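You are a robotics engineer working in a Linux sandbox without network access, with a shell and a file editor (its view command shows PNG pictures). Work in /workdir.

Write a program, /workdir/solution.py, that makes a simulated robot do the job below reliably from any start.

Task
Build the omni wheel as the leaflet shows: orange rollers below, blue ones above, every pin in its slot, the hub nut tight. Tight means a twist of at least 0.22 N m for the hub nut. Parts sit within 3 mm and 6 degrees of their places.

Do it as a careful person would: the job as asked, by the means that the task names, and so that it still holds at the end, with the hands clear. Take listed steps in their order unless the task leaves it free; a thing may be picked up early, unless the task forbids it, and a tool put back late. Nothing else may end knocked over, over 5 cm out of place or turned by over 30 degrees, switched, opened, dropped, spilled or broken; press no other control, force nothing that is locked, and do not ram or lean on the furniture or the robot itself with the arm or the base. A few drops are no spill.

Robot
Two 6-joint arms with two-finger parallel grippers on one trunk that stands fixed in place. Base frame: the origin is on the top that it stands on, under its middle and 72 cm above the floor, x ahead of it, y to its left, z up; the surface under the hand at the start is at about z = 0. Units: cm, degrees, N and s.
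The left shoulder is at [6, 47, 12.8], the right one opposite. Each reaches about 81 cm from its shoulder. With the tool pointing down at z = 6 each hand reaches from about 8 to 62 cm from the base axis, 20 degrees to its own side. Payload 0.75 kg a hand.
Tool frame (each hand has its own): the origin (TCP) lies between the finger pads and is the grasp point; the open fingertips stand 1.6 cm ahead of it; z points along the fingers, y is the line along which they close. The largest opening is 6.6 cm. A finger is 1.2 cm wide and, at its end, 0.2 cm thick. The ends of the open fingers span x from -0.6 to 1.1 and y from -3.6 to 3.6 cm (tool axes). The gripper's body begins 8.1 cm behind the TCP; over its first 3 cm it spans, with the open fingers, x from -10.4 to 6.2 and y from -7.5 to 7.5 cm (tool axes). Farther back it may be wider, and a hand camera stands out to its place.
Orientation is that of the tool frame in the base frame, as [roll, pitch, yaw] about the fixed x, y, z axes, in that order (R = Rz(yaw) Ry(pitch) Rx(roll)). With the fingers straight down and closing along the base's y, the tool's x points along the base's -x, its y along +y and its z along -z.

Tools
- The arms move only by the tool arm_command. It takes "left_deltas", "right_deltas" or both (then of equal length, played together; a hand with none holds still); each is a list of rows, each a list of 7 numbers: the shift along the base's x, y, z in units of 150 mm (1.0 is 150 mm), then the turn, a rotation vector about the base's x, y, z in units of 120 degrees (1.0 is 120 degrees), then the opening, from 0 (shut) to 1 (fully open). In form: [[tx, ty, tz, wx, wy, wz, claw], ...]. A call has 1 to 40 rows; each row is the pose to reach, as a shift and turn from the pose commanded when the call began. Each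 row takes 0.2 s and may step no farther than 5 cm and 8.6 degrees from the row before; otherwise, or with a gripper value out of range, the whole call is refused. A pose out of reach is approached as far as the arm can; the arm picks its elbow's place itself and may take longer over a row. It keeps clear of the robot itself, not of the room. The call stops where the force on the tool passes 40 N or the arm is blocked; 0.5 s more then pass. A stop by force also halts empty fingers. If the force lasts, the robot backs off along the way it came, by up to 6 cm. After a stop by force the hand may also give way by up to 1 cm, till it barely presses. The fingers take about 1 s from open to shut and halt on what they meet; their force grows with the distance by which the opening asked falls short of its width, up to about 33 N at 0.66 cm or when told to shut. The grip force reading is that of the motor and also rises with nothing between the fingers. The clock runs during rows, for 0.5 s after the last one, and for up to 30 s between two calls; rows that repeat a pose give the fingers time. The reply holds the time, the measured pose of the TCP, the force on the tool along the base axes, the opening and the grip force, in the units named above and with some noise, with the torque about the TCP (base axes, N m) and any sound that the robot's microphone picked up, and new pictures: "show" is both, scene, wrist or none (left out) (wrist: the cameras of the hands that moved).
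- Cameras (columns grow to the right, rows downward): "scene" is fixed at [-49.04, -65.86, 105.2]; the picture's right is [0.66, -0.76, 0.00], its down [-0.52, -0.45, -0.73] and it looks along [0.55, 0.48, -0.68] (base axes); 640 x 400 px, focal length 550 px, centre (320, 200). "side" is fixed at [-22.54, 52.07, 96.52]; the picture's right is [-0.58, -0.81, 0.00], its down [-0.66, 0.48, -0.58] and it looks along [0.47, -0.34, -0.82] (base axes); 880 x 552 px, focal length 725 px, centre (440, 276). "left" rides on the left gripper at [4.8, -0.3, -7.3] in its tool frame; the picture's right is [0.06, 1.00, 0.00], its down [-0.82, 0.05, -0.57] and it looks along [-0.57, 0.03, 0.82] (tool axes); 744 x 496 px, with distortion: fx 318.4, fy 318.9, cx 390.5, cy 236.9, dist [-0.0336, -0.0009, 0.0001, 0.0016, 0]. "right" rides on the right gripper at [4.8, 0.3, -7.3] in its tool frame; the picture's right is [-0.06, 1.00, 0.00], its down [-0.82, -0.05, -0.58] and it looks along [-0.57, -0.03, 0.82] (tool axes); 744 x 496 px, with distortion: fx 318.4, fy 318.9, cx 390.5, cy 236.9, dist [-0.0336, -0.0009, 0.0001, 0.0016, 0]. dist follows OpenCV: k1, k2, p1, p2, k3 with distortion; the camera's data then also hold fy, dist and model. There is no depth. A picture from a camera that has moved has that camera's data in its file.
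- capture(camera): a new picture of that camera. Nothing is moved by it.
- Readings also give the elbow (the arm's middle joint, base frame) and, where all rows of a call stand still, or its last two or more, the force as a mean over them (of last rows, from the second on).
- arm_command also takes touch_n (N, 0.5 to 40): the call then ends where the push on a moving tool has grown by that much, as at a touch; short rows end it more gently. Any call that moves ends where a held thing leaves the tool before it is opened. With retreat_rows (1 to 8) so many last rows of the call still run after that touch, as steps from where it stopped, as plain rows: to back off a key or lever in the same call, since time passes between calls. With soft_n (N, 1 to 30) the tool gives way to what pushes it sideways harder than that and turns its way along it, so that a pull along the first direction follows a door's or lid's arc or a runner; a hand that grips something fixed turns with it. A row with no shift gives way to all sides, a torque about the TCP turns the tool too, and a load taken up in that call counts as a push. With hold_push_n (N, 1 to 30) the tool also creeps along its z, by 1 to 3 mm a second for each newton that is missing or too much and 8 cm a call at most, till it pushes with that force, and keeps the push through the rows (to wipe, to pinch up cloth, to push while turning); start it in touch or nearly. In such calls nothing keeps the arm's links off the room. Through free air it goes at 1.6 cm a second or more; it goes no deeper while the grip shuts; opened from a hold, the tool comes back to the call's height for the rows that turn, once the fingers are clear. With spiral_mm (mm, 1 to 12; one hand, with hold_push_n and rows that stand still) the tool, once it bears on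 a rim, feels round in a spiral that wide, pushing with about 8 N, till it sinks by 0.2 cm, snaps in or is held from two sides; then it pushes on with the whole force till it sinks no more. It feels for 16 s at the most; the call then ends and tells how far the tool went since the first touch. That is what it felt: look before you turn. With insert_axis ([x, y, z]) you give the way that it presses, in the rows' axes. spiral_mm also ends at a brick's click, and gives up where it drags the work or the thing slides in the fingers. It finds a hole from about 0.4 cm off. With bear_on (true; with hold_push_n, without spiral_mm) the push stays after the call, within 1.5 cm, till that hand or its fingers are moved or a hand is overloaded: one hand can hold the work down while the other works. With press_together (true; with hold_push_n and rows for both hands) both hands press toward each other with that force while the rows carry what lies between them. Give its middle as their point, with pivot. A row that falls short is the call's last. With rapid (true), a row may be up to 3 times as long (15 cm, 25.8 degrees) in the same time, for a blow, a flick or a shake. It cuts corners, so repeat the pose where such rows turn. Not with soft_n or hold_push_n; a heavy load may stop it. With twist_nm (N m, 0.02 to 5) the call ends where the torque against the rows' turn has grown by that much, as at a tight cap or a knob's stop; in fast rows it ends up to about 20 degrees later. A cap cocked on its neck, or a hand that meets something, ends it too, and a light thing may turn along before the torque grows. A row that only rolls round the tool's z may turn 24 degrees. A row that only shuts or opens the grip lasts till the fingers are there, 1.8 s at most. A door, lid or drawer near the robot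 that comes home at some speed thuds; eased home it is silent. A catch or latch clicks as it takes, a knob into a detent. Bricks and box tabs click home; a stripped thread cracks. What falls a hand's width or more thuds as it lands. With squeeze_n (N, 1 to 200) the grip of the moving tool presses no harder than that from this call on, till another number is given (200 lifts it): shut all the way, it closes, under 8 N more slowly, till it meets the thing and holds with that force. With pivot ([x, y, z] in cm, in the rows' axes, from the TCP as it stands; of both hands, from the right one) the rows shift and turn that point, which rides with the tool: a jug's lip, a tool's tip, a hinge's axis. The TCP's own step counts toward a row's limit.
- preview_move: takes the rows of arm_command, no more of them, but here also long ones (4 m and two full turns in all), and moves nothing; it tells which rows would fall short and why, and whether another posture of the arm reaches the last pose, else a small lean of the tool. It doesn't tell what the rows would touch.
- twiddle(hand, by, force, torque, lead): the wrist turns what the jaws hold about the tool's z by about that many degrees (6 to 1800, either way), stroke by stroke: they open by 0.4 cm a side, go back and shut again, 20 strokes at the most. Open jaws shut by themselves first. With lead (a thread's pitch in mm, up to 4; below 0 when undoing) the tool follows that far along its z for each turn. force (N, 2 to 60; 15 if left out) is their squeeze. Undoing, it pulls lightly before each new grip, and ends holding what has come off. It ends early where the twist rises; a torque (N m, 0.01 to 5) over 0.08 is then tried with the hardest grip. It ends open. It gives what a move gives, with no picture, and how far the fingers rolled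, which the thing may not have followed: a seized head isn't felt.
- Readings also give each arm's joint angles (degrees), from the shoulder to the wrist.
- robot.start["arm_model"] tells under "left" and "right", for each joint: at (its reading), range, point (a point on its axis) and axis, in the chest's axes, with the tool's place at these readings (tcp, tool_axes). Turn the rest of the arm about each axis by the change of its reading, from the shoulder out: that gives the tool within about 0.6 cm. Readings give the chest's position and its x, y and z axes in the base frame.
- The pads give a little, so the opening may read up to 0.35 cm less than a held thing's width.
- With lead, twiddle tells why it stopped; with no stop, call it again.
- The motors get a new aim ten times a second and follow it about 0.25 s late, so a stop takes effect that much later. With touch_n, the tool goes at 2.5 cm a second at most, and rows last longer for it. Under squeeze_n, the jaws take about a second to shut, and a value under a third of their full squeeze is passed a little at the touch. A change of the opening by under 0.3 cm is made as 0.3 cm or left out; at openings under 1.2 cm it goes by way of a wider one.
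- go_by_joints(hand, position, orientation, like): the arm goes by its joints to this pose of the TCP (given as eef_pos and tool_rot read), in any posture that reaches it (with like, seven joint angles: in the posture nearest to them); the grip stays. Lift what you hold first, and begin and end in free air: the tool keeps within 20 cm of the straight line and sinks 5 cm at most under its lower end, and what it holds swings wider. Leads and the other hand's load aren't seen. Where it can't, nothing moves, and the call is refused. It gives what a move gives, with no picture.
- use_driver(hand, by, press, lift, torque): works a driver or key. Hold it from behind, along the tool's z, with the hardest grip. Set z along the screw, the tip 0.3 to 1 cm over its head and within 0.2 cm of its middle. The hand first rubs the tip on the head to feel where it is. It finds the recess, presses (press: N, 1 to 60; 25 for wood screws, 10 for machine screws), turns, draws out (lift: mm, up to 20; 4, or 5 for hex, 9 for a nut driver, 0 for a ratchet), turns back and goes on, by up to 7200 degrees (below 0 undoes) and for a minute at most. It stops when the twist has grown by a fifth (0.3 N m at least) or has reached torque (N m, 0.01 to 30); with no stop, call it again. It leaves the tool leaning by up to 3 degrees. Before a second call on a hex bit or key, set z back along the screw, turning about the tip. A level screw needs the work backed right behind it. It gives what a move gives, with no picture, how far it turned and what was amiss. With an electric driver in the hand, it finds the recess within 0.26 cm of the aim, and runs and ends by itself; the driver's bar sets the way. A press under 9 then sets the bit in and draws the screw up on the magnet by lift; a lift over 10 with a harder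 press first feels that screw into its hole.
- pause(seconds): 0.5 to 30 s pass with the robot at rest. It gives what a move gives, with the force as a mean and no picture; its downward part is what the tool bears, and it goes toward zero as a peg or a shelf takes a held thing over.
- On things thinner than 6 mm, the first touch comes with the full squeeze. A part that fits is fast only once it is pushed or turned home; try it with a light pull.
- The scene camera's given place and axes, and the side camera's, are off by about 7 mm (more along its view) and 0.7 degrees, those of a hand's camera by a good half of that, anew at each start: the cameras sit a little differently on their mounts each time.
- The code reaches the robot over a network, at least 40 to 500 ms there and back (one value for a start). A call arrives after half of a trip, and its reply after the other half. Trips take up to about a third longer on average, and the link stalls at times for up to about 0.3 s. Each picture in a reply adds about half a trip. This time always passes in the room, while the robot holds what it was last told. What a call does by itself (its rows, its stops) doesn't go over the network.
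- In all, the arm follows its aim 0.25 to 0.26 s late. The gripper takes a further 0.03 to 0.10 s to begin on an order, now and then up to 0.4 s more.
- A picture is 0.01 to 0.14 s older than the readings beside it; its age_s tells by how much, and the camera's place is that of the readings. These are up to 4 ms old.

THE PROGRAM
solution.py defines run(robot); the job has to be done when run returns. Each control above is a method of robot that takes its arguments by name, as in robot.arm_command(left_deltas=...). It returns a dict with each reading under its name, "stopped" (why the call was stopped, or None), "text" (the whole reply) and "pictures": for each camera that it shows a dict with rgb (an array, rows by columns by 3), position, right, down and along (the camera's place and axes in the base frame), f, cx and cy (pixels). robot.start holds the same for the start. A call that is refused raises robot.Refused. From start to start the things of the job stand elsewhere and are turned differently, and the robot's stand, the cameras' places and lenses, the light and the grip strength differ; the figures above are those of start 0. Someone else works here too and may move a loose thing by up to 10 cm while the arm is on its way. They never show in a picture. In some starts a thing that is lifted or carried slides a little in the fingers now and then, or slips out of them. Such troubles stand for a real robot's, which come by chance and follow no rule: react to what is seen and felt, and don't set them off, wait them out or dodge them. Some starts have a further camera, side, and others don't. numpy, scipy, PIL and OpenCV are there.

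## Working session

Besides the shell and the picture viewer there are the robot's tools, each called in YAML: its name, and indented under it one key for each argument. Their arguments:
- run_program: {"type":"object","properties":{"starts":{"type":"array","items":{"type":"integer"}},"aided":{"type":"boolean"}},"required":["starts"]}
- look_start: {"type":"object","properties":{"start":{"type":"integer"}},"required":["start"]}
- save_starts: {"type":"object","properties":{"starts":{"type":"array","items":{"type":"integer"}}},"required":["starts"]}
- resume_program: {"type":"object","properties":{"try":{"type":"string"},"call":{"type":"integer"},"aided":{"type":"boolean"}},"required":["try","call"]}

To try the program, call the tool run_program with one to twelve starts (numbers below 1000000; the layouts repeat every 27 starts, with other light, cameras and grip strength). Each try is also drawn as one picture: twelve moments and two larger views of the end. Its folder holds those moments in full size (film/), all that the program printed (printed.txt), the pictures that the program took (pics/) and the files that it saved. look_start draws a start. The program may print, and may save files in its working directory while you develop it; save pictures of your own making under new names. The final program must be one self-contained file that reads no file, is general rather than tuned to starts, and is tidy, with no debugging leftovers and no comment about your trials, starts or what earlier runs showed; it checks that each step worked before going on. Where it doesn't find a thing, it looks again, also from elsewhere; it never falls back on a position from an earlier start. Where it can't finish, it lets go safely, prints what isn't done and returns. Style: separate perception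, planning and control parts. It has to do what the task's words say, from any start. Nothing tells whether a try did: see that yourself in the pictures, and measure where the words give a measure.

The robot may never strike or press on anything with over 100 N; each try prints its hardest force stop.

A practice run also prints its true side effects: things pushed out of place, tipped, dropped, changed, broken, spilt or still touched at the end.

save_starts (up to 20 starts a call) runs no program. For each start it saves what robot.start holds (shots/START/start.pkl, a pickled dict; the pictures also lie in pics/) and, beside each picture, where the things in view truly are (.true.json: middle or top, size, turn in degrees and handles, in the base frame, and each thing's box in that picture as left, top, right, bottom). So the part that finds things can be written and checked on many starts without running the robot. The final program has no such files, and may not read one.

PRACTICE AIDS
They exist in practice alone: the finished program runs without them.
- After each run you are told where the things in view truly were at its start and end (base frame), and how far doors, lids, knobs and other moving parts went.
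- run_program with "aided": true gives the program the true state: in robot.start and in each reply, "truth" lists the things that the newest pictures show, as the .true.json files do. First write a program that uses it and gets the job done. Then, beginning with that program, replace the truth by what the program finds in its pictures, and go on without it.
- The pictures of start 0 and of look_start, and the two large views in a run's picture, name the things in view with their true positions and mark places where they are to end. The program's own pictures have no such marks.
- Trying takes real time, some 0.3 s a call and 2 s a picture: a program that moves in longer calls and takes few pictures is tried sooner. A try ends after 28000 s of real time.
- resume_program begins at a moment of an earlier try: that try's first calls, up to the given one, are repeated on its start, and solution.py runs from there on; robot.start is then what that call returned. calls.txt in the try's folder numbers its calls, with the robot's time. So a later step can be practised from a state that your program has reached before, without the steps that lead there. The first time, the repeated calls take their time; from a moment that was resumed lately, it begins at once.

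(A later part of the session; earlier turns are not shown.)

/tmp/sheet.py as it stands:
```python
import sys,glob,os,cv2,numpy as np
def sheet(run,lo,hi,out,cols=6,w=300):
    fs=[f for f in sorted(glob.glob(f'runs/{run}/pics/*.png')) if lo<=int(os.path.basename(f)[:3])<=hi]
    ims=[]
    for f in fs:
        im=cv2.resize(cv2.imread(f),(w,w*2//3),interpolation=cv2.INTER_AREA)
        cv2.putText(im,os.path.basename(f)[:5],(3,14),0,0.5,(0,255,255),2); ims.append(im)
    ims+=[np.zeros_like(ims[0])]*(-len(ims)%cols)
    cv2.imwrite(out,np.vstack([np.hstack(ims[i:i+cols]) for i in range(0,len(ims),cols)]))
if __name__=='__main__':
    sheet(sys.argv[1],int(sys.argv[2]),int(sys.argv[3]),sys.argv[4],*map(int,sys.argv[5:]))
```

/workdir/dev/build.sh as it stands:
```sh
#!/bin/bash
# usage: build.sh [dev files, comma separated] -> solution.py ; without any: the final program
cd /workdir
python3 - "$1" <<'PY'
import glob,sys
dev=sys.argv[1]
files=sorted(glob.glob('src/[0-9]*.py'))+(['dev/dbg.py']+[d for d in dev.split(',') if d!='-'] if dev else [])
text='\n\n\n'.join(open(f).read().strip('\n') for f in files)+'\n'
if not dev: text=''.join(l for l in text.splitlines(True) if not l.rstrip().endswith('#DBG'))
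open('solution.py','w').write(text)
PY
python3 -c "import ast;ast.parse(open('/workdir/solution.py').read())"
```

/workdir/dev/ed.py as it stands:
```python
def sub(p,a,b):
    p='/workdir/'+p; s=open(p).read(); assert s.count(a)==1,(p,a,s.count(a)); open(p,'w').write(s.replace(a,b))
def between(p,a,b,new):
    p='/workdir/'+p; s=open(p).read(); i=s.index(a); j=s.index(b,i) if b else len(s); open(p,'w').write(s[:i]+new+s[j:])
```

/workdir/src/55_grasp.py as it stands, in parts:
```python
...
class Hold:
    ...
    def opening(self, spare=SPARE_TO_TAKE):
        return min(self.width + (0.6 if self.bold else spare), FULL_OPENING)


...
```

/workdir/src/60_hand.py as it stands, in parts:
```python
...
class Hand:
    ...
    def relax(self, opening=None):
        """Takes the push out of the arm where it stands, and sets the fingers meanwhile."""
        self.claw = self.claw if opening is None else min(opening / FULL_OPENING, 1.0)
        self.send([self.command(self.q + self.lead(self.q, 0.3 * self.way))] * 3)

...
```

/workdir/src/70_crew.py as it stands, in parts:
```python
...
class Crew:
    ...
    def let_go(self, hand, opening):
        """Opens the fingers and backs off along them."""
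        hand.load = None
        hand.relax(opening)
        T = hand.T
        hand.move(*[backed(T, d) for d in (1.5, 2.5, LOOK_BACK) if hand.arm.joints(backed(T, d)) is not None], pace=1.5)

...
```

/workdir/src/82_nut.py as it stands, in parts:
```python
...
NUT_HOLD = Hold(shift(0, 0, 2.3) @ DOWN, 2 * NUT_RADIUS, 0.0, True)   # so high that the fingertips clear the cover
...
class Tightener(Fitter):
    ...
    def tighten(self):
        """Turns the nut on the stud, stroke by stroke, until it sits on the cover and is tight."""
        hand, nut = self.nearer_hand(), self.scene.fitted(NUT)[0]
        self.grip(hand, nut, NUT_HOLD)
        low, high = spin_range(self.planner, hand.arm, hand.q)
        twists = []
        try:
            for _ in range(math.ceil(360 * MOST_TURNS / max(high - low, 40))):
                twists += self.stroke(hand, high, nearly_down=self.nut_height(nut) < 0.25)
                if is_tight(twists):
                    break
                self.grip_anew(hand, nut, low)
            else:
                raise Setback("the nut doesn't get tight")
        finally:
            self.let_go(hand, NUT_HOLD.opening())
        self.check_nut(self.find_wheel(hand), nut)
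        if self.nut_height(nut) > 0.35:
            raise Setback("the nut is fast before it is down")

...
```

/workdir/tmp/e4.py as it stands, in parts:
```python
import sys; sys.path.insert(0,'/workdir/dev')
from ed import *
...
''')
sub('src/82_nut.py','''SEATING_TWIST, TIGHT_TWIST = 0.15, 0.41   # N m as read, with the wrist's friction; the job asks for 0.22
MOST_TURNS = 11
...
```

View /tmp/e.png

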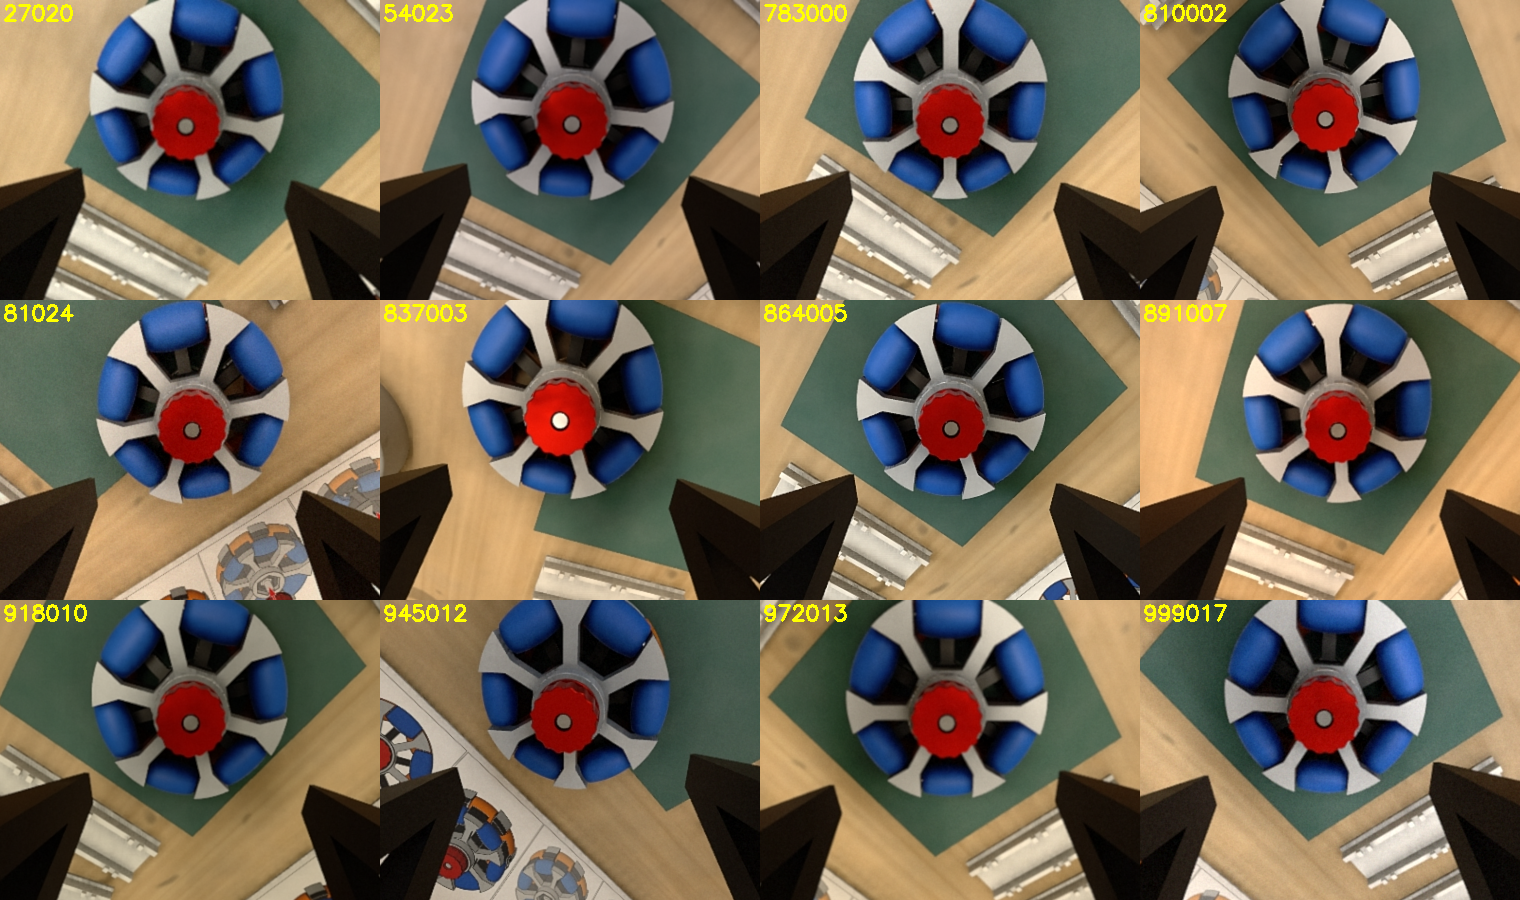

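View /tmp/f.png

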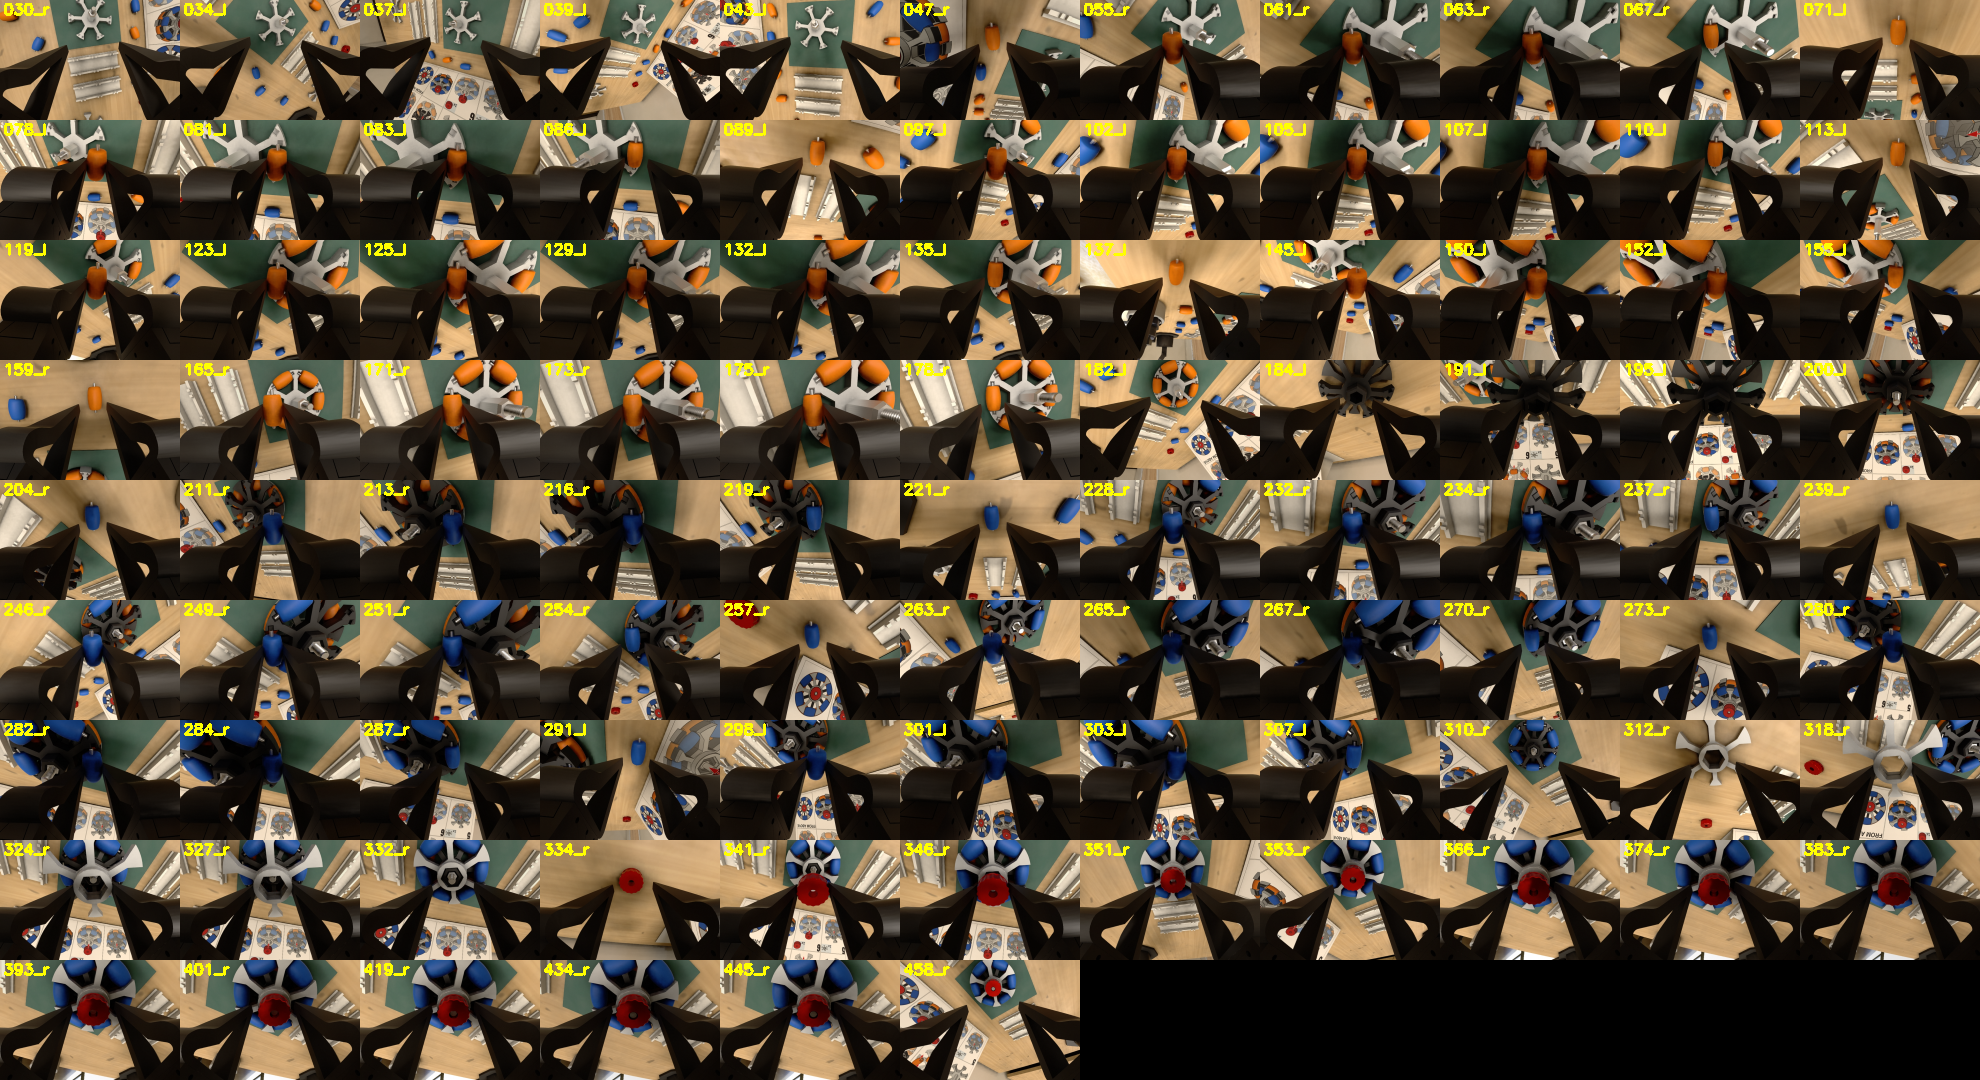

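```bash
cd /workdir && awk '{printf "%s:%.1f%s ",$1,$2-p,($4=="capture"?"C\n":""); p=$2}' runs/029_start810002/calls.txt | paste -sd' ' | fold -w 220; echo; awk 'NR<50{printf "%s:%.1f%s ",$1,$2-p,($4=="capture"?"C":""); p=$2}' runs/029_start783000/calls.txt; ls runs/029_start810002/pics/*.png | head -22 | xargs -n1 basename | tr '\n' ' '
```

```text
1:3.0 2:2.5 3:0.5C  4:2.1 5:0.4C  6:2.1 7:0.4C  8:3.2 9:2.7 10:0.4C  11:2.1 12:0.5C  13:2.1 14:0.4C  15:30.9 16:0.5C  17:5.6 18:0.4C  19:4.3 20:0.5C  21:6.0 22:0.4C  23:4.4 24:5.1 25:0.5C  26:5.5 27:0.4C  28:4.2 29:0.5C 
 30:5.9 31:0.6C  32:34.2 33:4.5 34:0.4C  35:3.0 36:2.3 37:1.3 38:2.5 39:3.1 40:0.4C  41:3.4 42:2.4 43:2.6 44:2.5 45:0.4C  46:2.6 47:0.4C  48:1.9 49:2.7 50:0.5C  51:9.7 52:4.0 53:0.5C  54:2.5 55:2.4 56:1.5 57:2.2 58:4.9 5
9:0.4C  60:3.7 61:0.4C  62:2.7 63:0.4C  64:1.8 65:2.5 66:0.5C  67:10.2 68:0.4C  69:2.7 70:2.6 71:2.4 72:1.3 73:2.1 74:6.0 75:0.4C  76:3.4 77:2.5 78:2.5 79:2.5 80:0.5C  81:2.8 82:0.5C  83:2.6 84:0.5C  85:1.8 86:2.5 87:0.4
C  88:7.6 89:0.4C  90:2.8 91:2.1 92:1.3 93:2.1 94:4.1 95:0.4C  96:3.4 97:2.5 98:0.4C  99:2.7 100:0.4C  101:2.1 102:2.4 103:2.3 104:0.4C  105:2.6 106:0.4C  107:1.8 108:2.6 109:0.4C  110:6.6 111:0.5C  112:2.5 113:2.1 114:2
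.3 115:1.3 116:2.5 117:5.6 118:0.4C  119:3.5 120:2.5 121:2.5 122:0.5C  123:2.6 124:0.4C  125:1.8 126:2.5 127:0.4C  128:6.2 129:5.1 130:0.4C  131:2.8 132:2.4 133:1.3 134:2.1 135:4.4 136:0.5C  137:3.7 138:2.5 139:2.5 140:2
.6 141:0.4C  142:2.8 143:0.3C  144:2.7 145:0.4C  146:1.8 147:2.8 148:0.5C  149:4.4 150:4.8 151:0.4C  152:5.1 153:0.4C  154:2.5 155:2.3 156:1.3 157:2.1 158:4.6 159:0.4C  160:4.2 161:2.3 162:2.5 163:0.5C  164:3.6 165:2.9 1
66:1.6 167:2.5 168:0.4C  169:10.9 170:4.4 171:0.4C  172:2.6 173:2.3 174:2.3 175:1.4 176:2.5 177:2.6 178:0.4C  179:3.5 180:0.4C  181:2.6 182:0.4C  183:1.9 184:2.7 185:0.5C  186:10.3 187:0.4C  188:2.8 189:2.2 190:1.3 191:2
.5 192:3.8 193:0.4C  194:3.5 195:2.6 196:2.3 197:0.5C  198:2.7 199:0.4C  200:1.9 201:2.8 202:0.3C  203:8.0 204:0.4C  205:2.8 206:2.3 207:1.3 208:2.5 209:3.0 210:0.4C  211:3.6 212:2.5 213:0.4C  214:2.8 215:0.4C  216:1.7 2
17:2.8 218:0.4C  219:7.6 220:0.4C  221:3.1 222:2.3 223:1.3 224:2.5 225:3.9 226:0.7C  227:3.5 228:0.4C  229:2.6 230:0.4C  231:1.9 232:2.8 233:0.4C  234:5.0 235:0.4C  236:3.0 237:2.5 238:2.3 239:1.5 240:2.6 241:4.7 242:0.4
C  243:3.5 244:0.4C  245:2.7 246:0.4C  247:1.9 248:2.7 249:0.4C  250:7.3 251:4.7 252:0.4C  253:3.0 254:2.5 255:2.3 256:1.5 257:2.6 258:2.8 259:0.4C  260:3.5 261:2.3 262:0.5C  263:2.7 264:0.4C  265:1.9 266:2.6 267:0.5C  2
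68:5.2 269:4.3 270:0.4C  271:4.2 272:0.4C  273:2.4 274:2.3 275:1.8 276:2.6 277:3.7 278:0.4C  279:3.5 280:2.4 281:2.5 282:2.5 283:0.4C  284:2.9 285:2.6 286:0.4C  287:3.8 288:1.9 289:1.5 290:2.7 291:0.5C  292:5.6 293:0.4C 
 294:3.0 295:2.2 296:1.9 297:2.5 298:5.6 299:0.5C  300:2.2 301:2.5 302:2.5 303:2.5 304:0.4C  305:2.8 306:3.4 307:1.5 308:2.7 309:0.5C  310:6.1 311:0.4C  312:2.7 313:2.5 314:2.6 315:2.3 316:2.0 317:2.4 318:2.3 319:1.5 320
:1.3 321:2.9 322:2.3 323:0.5C  324:1.8 325:3.0 326:2.9 327:1.6 328:1.3 329:2.9 330:2.3 331:0.5C  332:1.8 333:3.0 334:3.0 335:1.5 336:1.3 337:2.9 338:2.4 339:0.4C  340:2.9 341:2.7 342:2.0 343:3.0 344:2.9 345:1.5 346:1.3 3
47:2.9 348:2.4 349:0.4C  350:2.3 351:2.9 352:3.0 353:1.4 354:1.4 355:2.9 356:2.3 357:0.4C  358:3.0 359:2.3 360:2.4 361:2.1 362:1.9 363:2.1 364:1.9 365:1.9 366:1.9 367:1.9 368:1.9 369:1.9 370:1.5 371:1.3 372:3.0 373:2.3 3
74:0.4C  375:2.2 376:1.8 377:2.1 378:1.9 379:1.9 380:2.0 381:1.9 382:2.0 383:1.9 384:1.5 385:1.3 386:2.8 387:2.4 388:0.4C  389:3.0 390:1.4 391:1.8 392:2.0 393:2.1 394:2.1 395:2.2 396:1.6 397:1.3 398:1.9 399:0.4C  400:2.9
 401:1.5 402:2.0 403:1.9 404:2.1 405:2.1 406:2.2 407:1.2 408:2.7 409:4.4 410:1.5 411:0.5C  412:5.4 

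1:3.4 2:2.4 3:0.2C 4:1.9 5:0.2C 6:1.9 7:0.3C 8:2.9 9:2.6 10:0.2C 11:1.9 12:0.2C 13:1.9 14:0.2C 15:28.5 16:0.2C 17:5.3 18:0.3C 19:4.0 20:0.2C 21:5.7 22:0.3C 23:4.5 24:4.9 25:0.3C 26:5.3 27:0.2C 28:3.7 29:0.2C 30:5.6 31:0.2C 32:33.9 33:5.8 34:0.3C 35:2.7 36:1.9 37:1.2 38:1.9 39:4.4 40:0.2C 41:3.2 42:2.4 43:2.3 44:2.4 45:0.2C 46:2.4 47:0.3C 48:1.5 49:2.4 000_left.png 000_right.png 000_scene.png 000_side.png 004_left.png 006_left.png 009_left.png 013_right.png 015_right.png 018_right.png 021_right.png 024_right.png 026_right.png 030_right.png 034_left.png 037_left.png 039_left.png 043_left.png 047_right.png 055_right.png 061_right.png 063_right.png 
```

```bash
cd /workdir && cp solution.py final_solution.py && cat > solution.py <<'EOF'
def run(robot):
    print("stopped:", robot.start.get("stopped"))
    for key in ("right_eef_pos", "right_ft_force", "right_wrist_torque", "right_opening"):
        print(key, robot.start[key])
EOF
```

```text
(no output)
```

resume_program:
  try: "029_start810002"
  call: 409

```text
start 810002: the program ran to its end; ended at 974 s after 0 calls; force stops 1, the hardest at 40 N; side effects: none; picture: runs/030_start810002/film.png
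truly, at the start (base frame, cm): wheel hub middle [32.5, -2.2, 4.0], turned 21.0 degrees; middle plate middle [35.7, 46.6, 2.2], turned -4.0 degrees; cover plate middle [25.9, -39.5, 1.1], turned -98.0 degrees; roller middle [45.0, 22.5, 1.1], turned -173.0 degrees; roller middle [6.3, 13.7, 1.1], turned 94.0 degrees; roller middle [46.3, -7.7, 1.1], turned 109.0 degrees; roller middle [39.8, 33.5, 1.1], turned -93.0 degrees; roller middle [10.9, 1.3, 1.1], turned -178.0 degrees; roller middle [46.0, 12.8, 1.1], turned -120.0 degrees; roller middle [45.7, -16.1, 1.1], turned -152.0 degrees; roller middle [13.1, -24.9, 1.1], turned 3.0 degrees; roller middle [46.1, -24.4, 1.1], turned 40.0 degrees; roller middle [47.2, 0.5, 1.1], turned -83.0 degrees; roller middle [12.1, -12.8, 1.1], turned 169.0 degrees; roller middle [16.8, -7.1, 1.1], turned 54.0 degrees; hub nut middle [49.4, -34.6, 0.8], turned -170.0 degrees
truly, at the end (base frame, cm): wheel hub middle [32.4, -2.1, 4.0], turned 7.0 degrees; middle plate middle [32.5, -2.1, 3.9], turned 6.0 degrees; cover plate middle [32.5, -2.1, 5.3], turned -114.0 degrees; roller middle [27.3, -2.7, 1.5], turned -83.0 degrees; roller middle [37.6, -1.4, 1.5], turned 97.0 degrees; roller middle [35.6, -6.2, 1.5], turned 37.0 degrees; roller middle [34.5, 2.7, 1.5], turned -23.0 degrees; roller middle [30.4, -6.9, 1.5], turned 157.0 degrees; roller middle [29.3, 2.1, 1.5], turned -143.0 degrees; roller middle [31.8, 3.1, 4.0], turned -174.0 degrees; roller middle [33.1, -7.2, 4.0], turned 6.0 degrees; roller middle [37.2, -4.1, 4.0], turned 66.0 degrees; roller middle [36.6, 1.1, 4.0], turned -54.0 degrees; roller middle [28.3, -5.2, 4.0], turned 126.0 degrees; roller middle [27.7, 0.0, 4.0], turned 66.0 degrees; hub nut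 middle [32.4, -2.1, 7.2], turned 162.0 degrees
stopped: None
right_eef_pos [32.53, -2.0, 17.83]
right_ft_force [-4.7, -6.8, -4.9]
right_wrist_torque [0.21, -0.24, 0.01]
right_opening 6.59
```

```bash
cd /workdir && cp solution.py /tmp/probe.py && cp final_solution.py solution.py && md5sum solution.py
```

```text
a1dca373b291dd5578ab0e92b8a7bf16  solution.py
```

```bash
cd /workdir && cp /tmp/probe.py solution.py
```

```text
(no output)
```

resume_program:
  try: "029_start810002"
  call: 406

```text
start 810002: the program ran to its end; ended at 966 s after 0 calls; force stops 0; side effects: omni nut is still touched; picture: runs/031_start810002/film.png
truly, at the start (base frame, cm): wheel hub middle [32.5, -2.2, 4.0], turned 21.0 degrees; middle plate middle [35.7, 46.6, 2.2], turned -4.0 degrees; cover plate middle [25.9, -39.5, 1.1], turned -98.0 degrees; roller middle [45.0, 22.5, 1.1], turned -173.0 degrees; roller middle [6.3, 13.7, 1.1], turned 94.0 degrees; roller middle [46.3, -7.7, 1.1], turned 109.0 degrees; roller middle [39.8, 33.5, 1.1], turned -93.0 degrees; roller middle [10.9, 1.3, 1.1], turned -178.0 degrees; roller middle [46.0, 12.8, 1.1], turned -120.0 degrees; roller middle [45.7, -16.1, 1.1], turned -152.0 degrees; roller middle [13.1, -24.9, 1.1], turned 3.0 degrees; roller middle [46.1, -24.4, 1.1], turned 40.0 degrees; roller middle [47.2, 0.5, 1.1], turned -83.0 degrees; roller middle [12.1, -12.8, 1.1], turned 169.0 degrees; roller middle [16.8, -7.1, 1.1], turned 54.0 degrees; hub nut middle [49.4, -34.6, 0.8], turned -170.0 degrees
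truly, at the end (base frame, cm): wheel hub middle [32.5, -2.0, 4.0], turned 7.0 degrees; middle plate middle [32.5, -2.0, 3.9], turned 7.0 degrees; cover plate middle [32.5, -2.0, 5.3], turned -113.0 degrees; roller middle [27.3, -2.7, 1.5], turned -83.0 degrees; roller middle [37.6, -1.4, 1.5], turned 97.0 degrees; roller middle [35.6, -6.2, 1.5], turned 37.0 degrees; roller middle [34.5, 2.7, 1.5], turned -23.0 degrees; roller middle [30.4, -6.8, 1.5], turned 157.0 degrees; roller middle [29.4, 2.1, 1.5], turned -143.0 degrees; roller middle [31.8, 3.1, 4.0], turned -174.0 degrees; roller middle [33.1, -7.2, 4.0], turned 6.0 degrees; roller middle [37.3, -4.0, 4.0], turned 66.0 degrees; roller middle [36.6, 1.1, 4.0], turned -54.0 degrees; roller middle [28.3, -5.1, 4.0], turned 126.0 degrees; roller middle [27.7, 0.0, 4.0], turned 66.0 degrees; hub nut middle [32.5, -2.0, 7.2], turned 162.0 degrees
stopped: None
right_eef_pos [33.53, -2.15, 8.5]
right_ft_force [3.8, 3.9, 23.3]
right_wrist_torque [-0.43, 0.26, 0.42]
right_opening 3.7
```

```bash
cd /workdir && cp final_solution.py solution.py && md5sum solution.py
```

```text
a1dca373b291dd5578ab0e92b8a7bf16  solution.py
```

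```bash
cd /workdir && cp /tmp/probe.py solution.py
```

```text
(no output)
```

resume_program:
  try: "029_start810002"
  call: 407

```text
start 810002: the program ran to its end; ended at 967 s after 0 calls; force stops 1, the hardest at 40 N; side effects: none; picture: runs/032_start810002/film.png
truly, at the start (base frame, cm): wheel hub middle [32.5, -2.2, 4.0], turned 21.0 degrees; middle plate middle [35.7, 46.6, 2.2], turned -4.0 degrees; cover plate middle [25.9, -39.5, 1.1], turned -98.0 degrees; roller middle [45.0, 22.5, 1.1], turned -173.0 degrees; roller middle [6.3, 13.7, 1.1], turned 94.0 degrees; roller middle [46.3, -7.7, 1.1], turned 109.0 degrees; roller middle [39.8, 33.5, 1.1], turned -93.0 degrees; roller middle [10.9, 1.3, 1.1], turned -178.0 degrees; roller middle [46.0, 12.8, 1.1], turned -120.0 degrees; roller middle [45.7, -16.1, 1.1], turned -152.0 degrees; roller middle [13.1, -24.9, 1.1], turned 3.0 degrees; roller middle [46.1, -24.4, 1.1], turned 40.0 degrees; roller middle [47.2, 0.5, 1.1], turned -83.0 degrees; roller middle [12.1, -12.8, 1.1], turned 169.0 degrees; roller middle [16.8, -7.1, 1.1], turned 54.0 degrees; hub nut middle [49.4, -34.6, 0.8], turned -170.0 degrees
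truly, at the end (base frame, cm): wheel hub middle [32.4, -2.1, 4.0], turned 7.0 degrees; middle plate middle [32.5, -2.1, 3.9], turned 6.0 degrees; cover plate middle [32.5, -2.1, 5.3], turned -114.0 degrees; roller middle [27.3, -2.7, 1.5], turned -83.0 degrees; roller middle [37.6, -1.4, 1.5], turned 97.0 degrees; roller middle [35.6, -6.2, 1.5], turned 37.0 degrees; roller middle [34.5, 2.7, 1.5], turned -23.0 degrees; roller middle [30.4, -6.9, 1.5], turned 157.0 degrees; roller middle [29.3, 2.1, 1.5], turned -143.0 degrees; roller middle [31.8, 3.1, 4.0], turned -174.0 degrees; roller middle [33.1, -7.2, 4.0], turned 6.0 degrees; roller middle [37.2, -4.1, 4.0], turned 66.0 degrees; roller middle [36.6, 1.1, 4.0], turned -54.0 degrees; roller middle [28.3, -5.2, 4.0], turned 126.0 degrees; roller middle [27.7, 0.0, 4.0], turned 66.0 degrees; hub nut middle [32.4, -2.1, 7.2], turned 162.0 degrees
stopped: stopped in row 2 (right hand): the force on the tool passed its limit at 40 N (the readings are from after the stop); the commanded pose is now the measured one
right_eef_pos [33.47, -2.41, 8.06]
right_ft_force [-2.8, -4.7, -1.2]
right_wrist_torque [-0.26, 0.16, -0.07]
right_opening 4.28
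```

```bash
cd /workdir && cp final_solution.py solution.py && md5sum solution.py
cat > /tmp/multi.py <<'EOF'
import glob,os,cv2,numpy as np
rows=[]
for s,n,before,after in [(27020,82,3,3),(891007,224,3,3),(999017,237,3,3)]:
    fs=sorted(glob.glob(f'runs/029_start{s}/pics/*.png')); i=[int(os.path.basename(f)[:3]) for f in fs].index(n)
    ims=[]
    for f in fs[i-before:i+after+1]:
        im=cv2.resize(cv2.imread(f),(270,180),interpolation=cv2.INTER_AREA); cv2.putText(im,f'{s} '+os.path.basename(f)[:5],(3,14),0,0.5,(0,255,255),2); ims.append(im)
    rows.append(np.hstack(ims))
cv2.imwrite('/tmp/c.png',np.vstack(rows))
EOF
python3 /tmp/multi.py; python3 /tmp/sheet.py 029_start837003 40 480 /tmp/f.png 11 180
```

```text
a1dca373b291dd5578ab0e92b8a7bf16  solution.py
```

View /tmp/c.png

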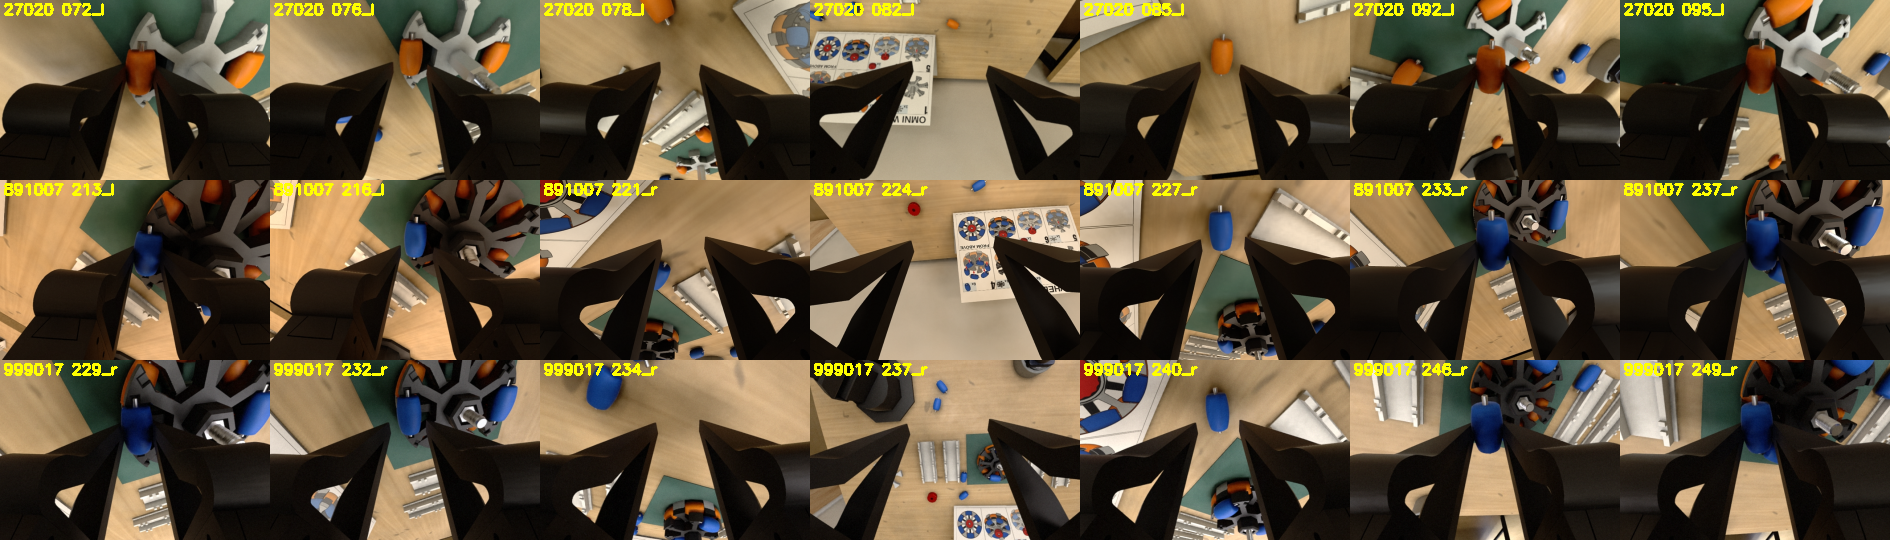

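View /tmp/f.png

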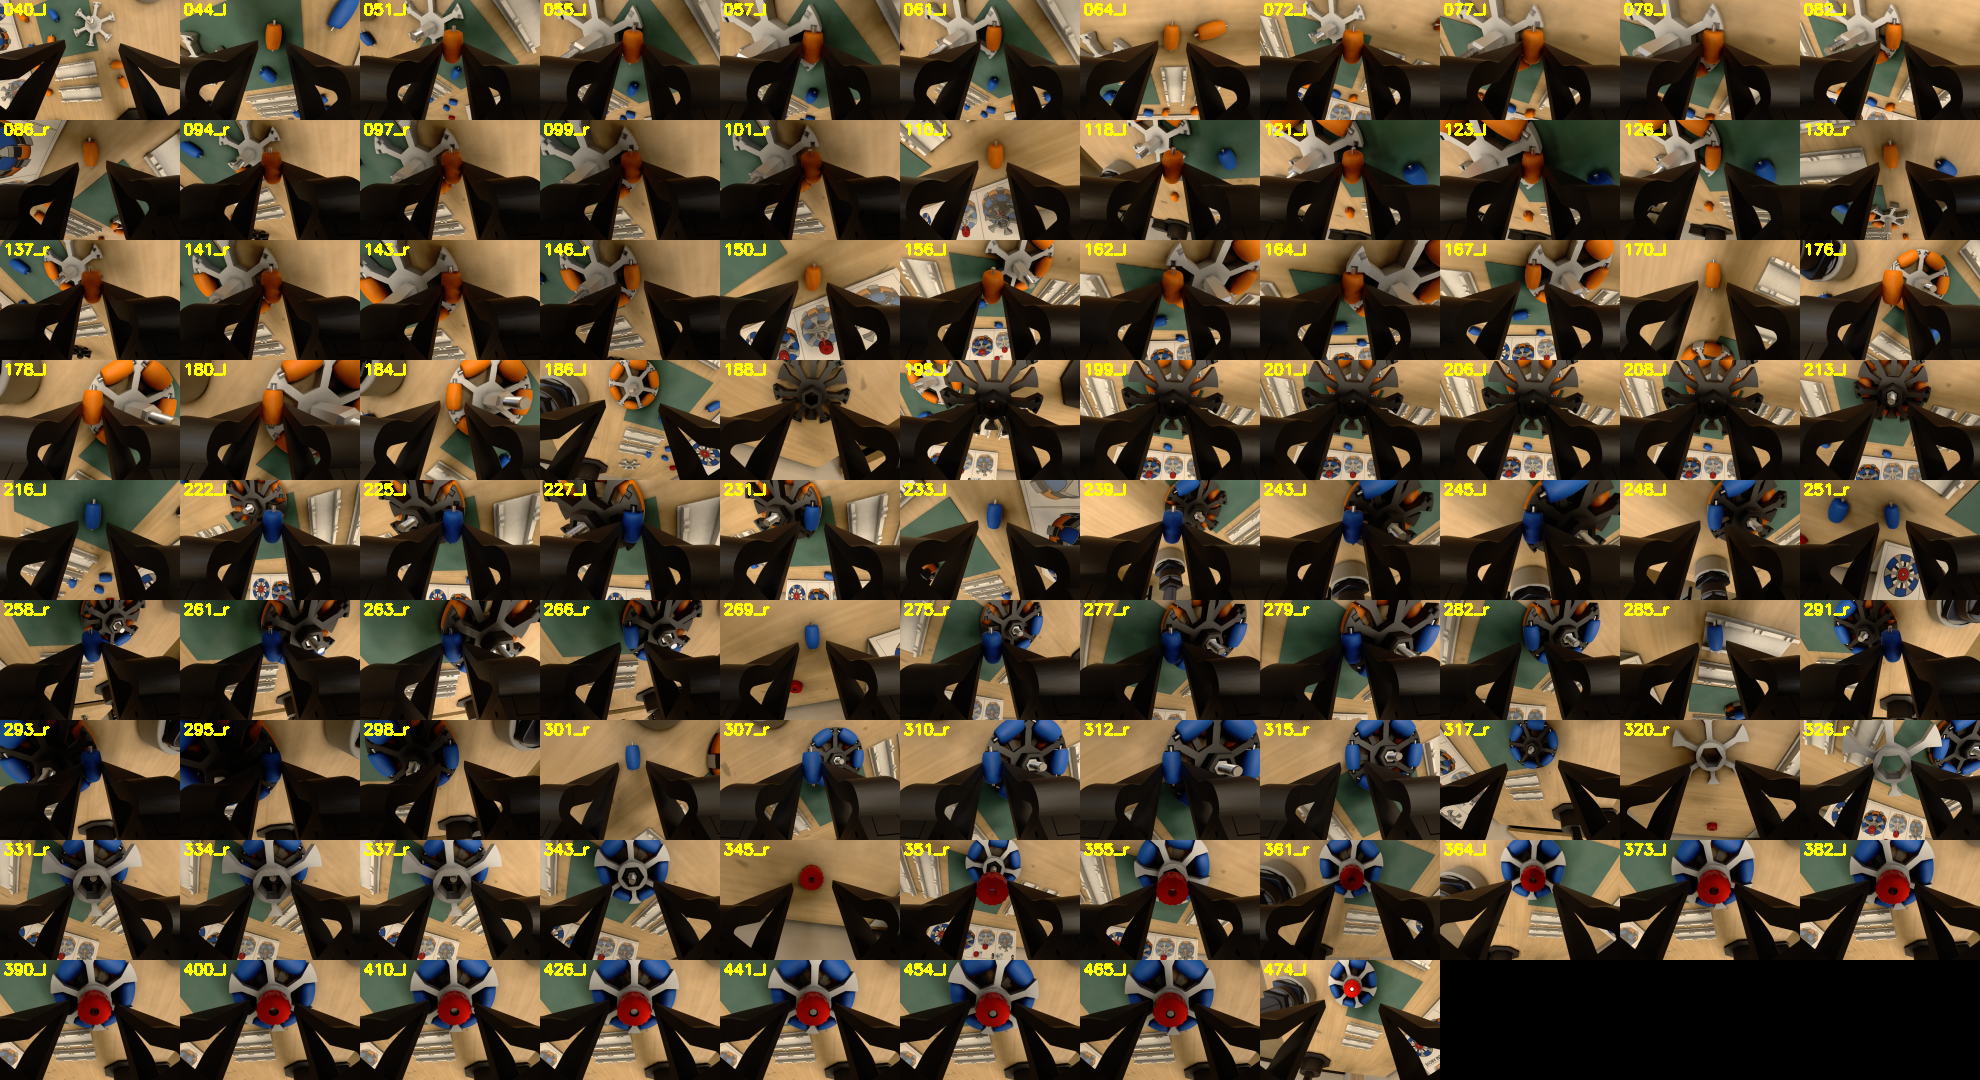

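```bash
cd /workdir && cp -r src old/src_029 && mv final_solution.py old/solution_029.py && python3 - <<'EOF'
import sys
sys.path.insert(0,'/workdir/dev')
from ed import sub
sub('src/82_nut.py','''        finally:
            self.let_go(hand, NUT_HOLD.opening())
''','''        finally:
            hand.relax()   # or the push would drive the opening fingers down onto the cover
            self.let_go(hand, NUT_HOLD.opening())
''')
EOF
dev/build.sh && python3 dev/unused.py; diff old/solution_029.py solution.py; md5sum solution.py; ls runs | grep -c -E "start(40522|67525|94526|121501|148503|175502|202504|229509|256515|283511|310516|337519)$"
```

```text
unused ['run']
undefined set()
2021a2022
>             hand.relax()   # or the push would drive the opening fingers down onto the cover
a8138e2eeaceda07c460810cd2851727  solution.py
0
```

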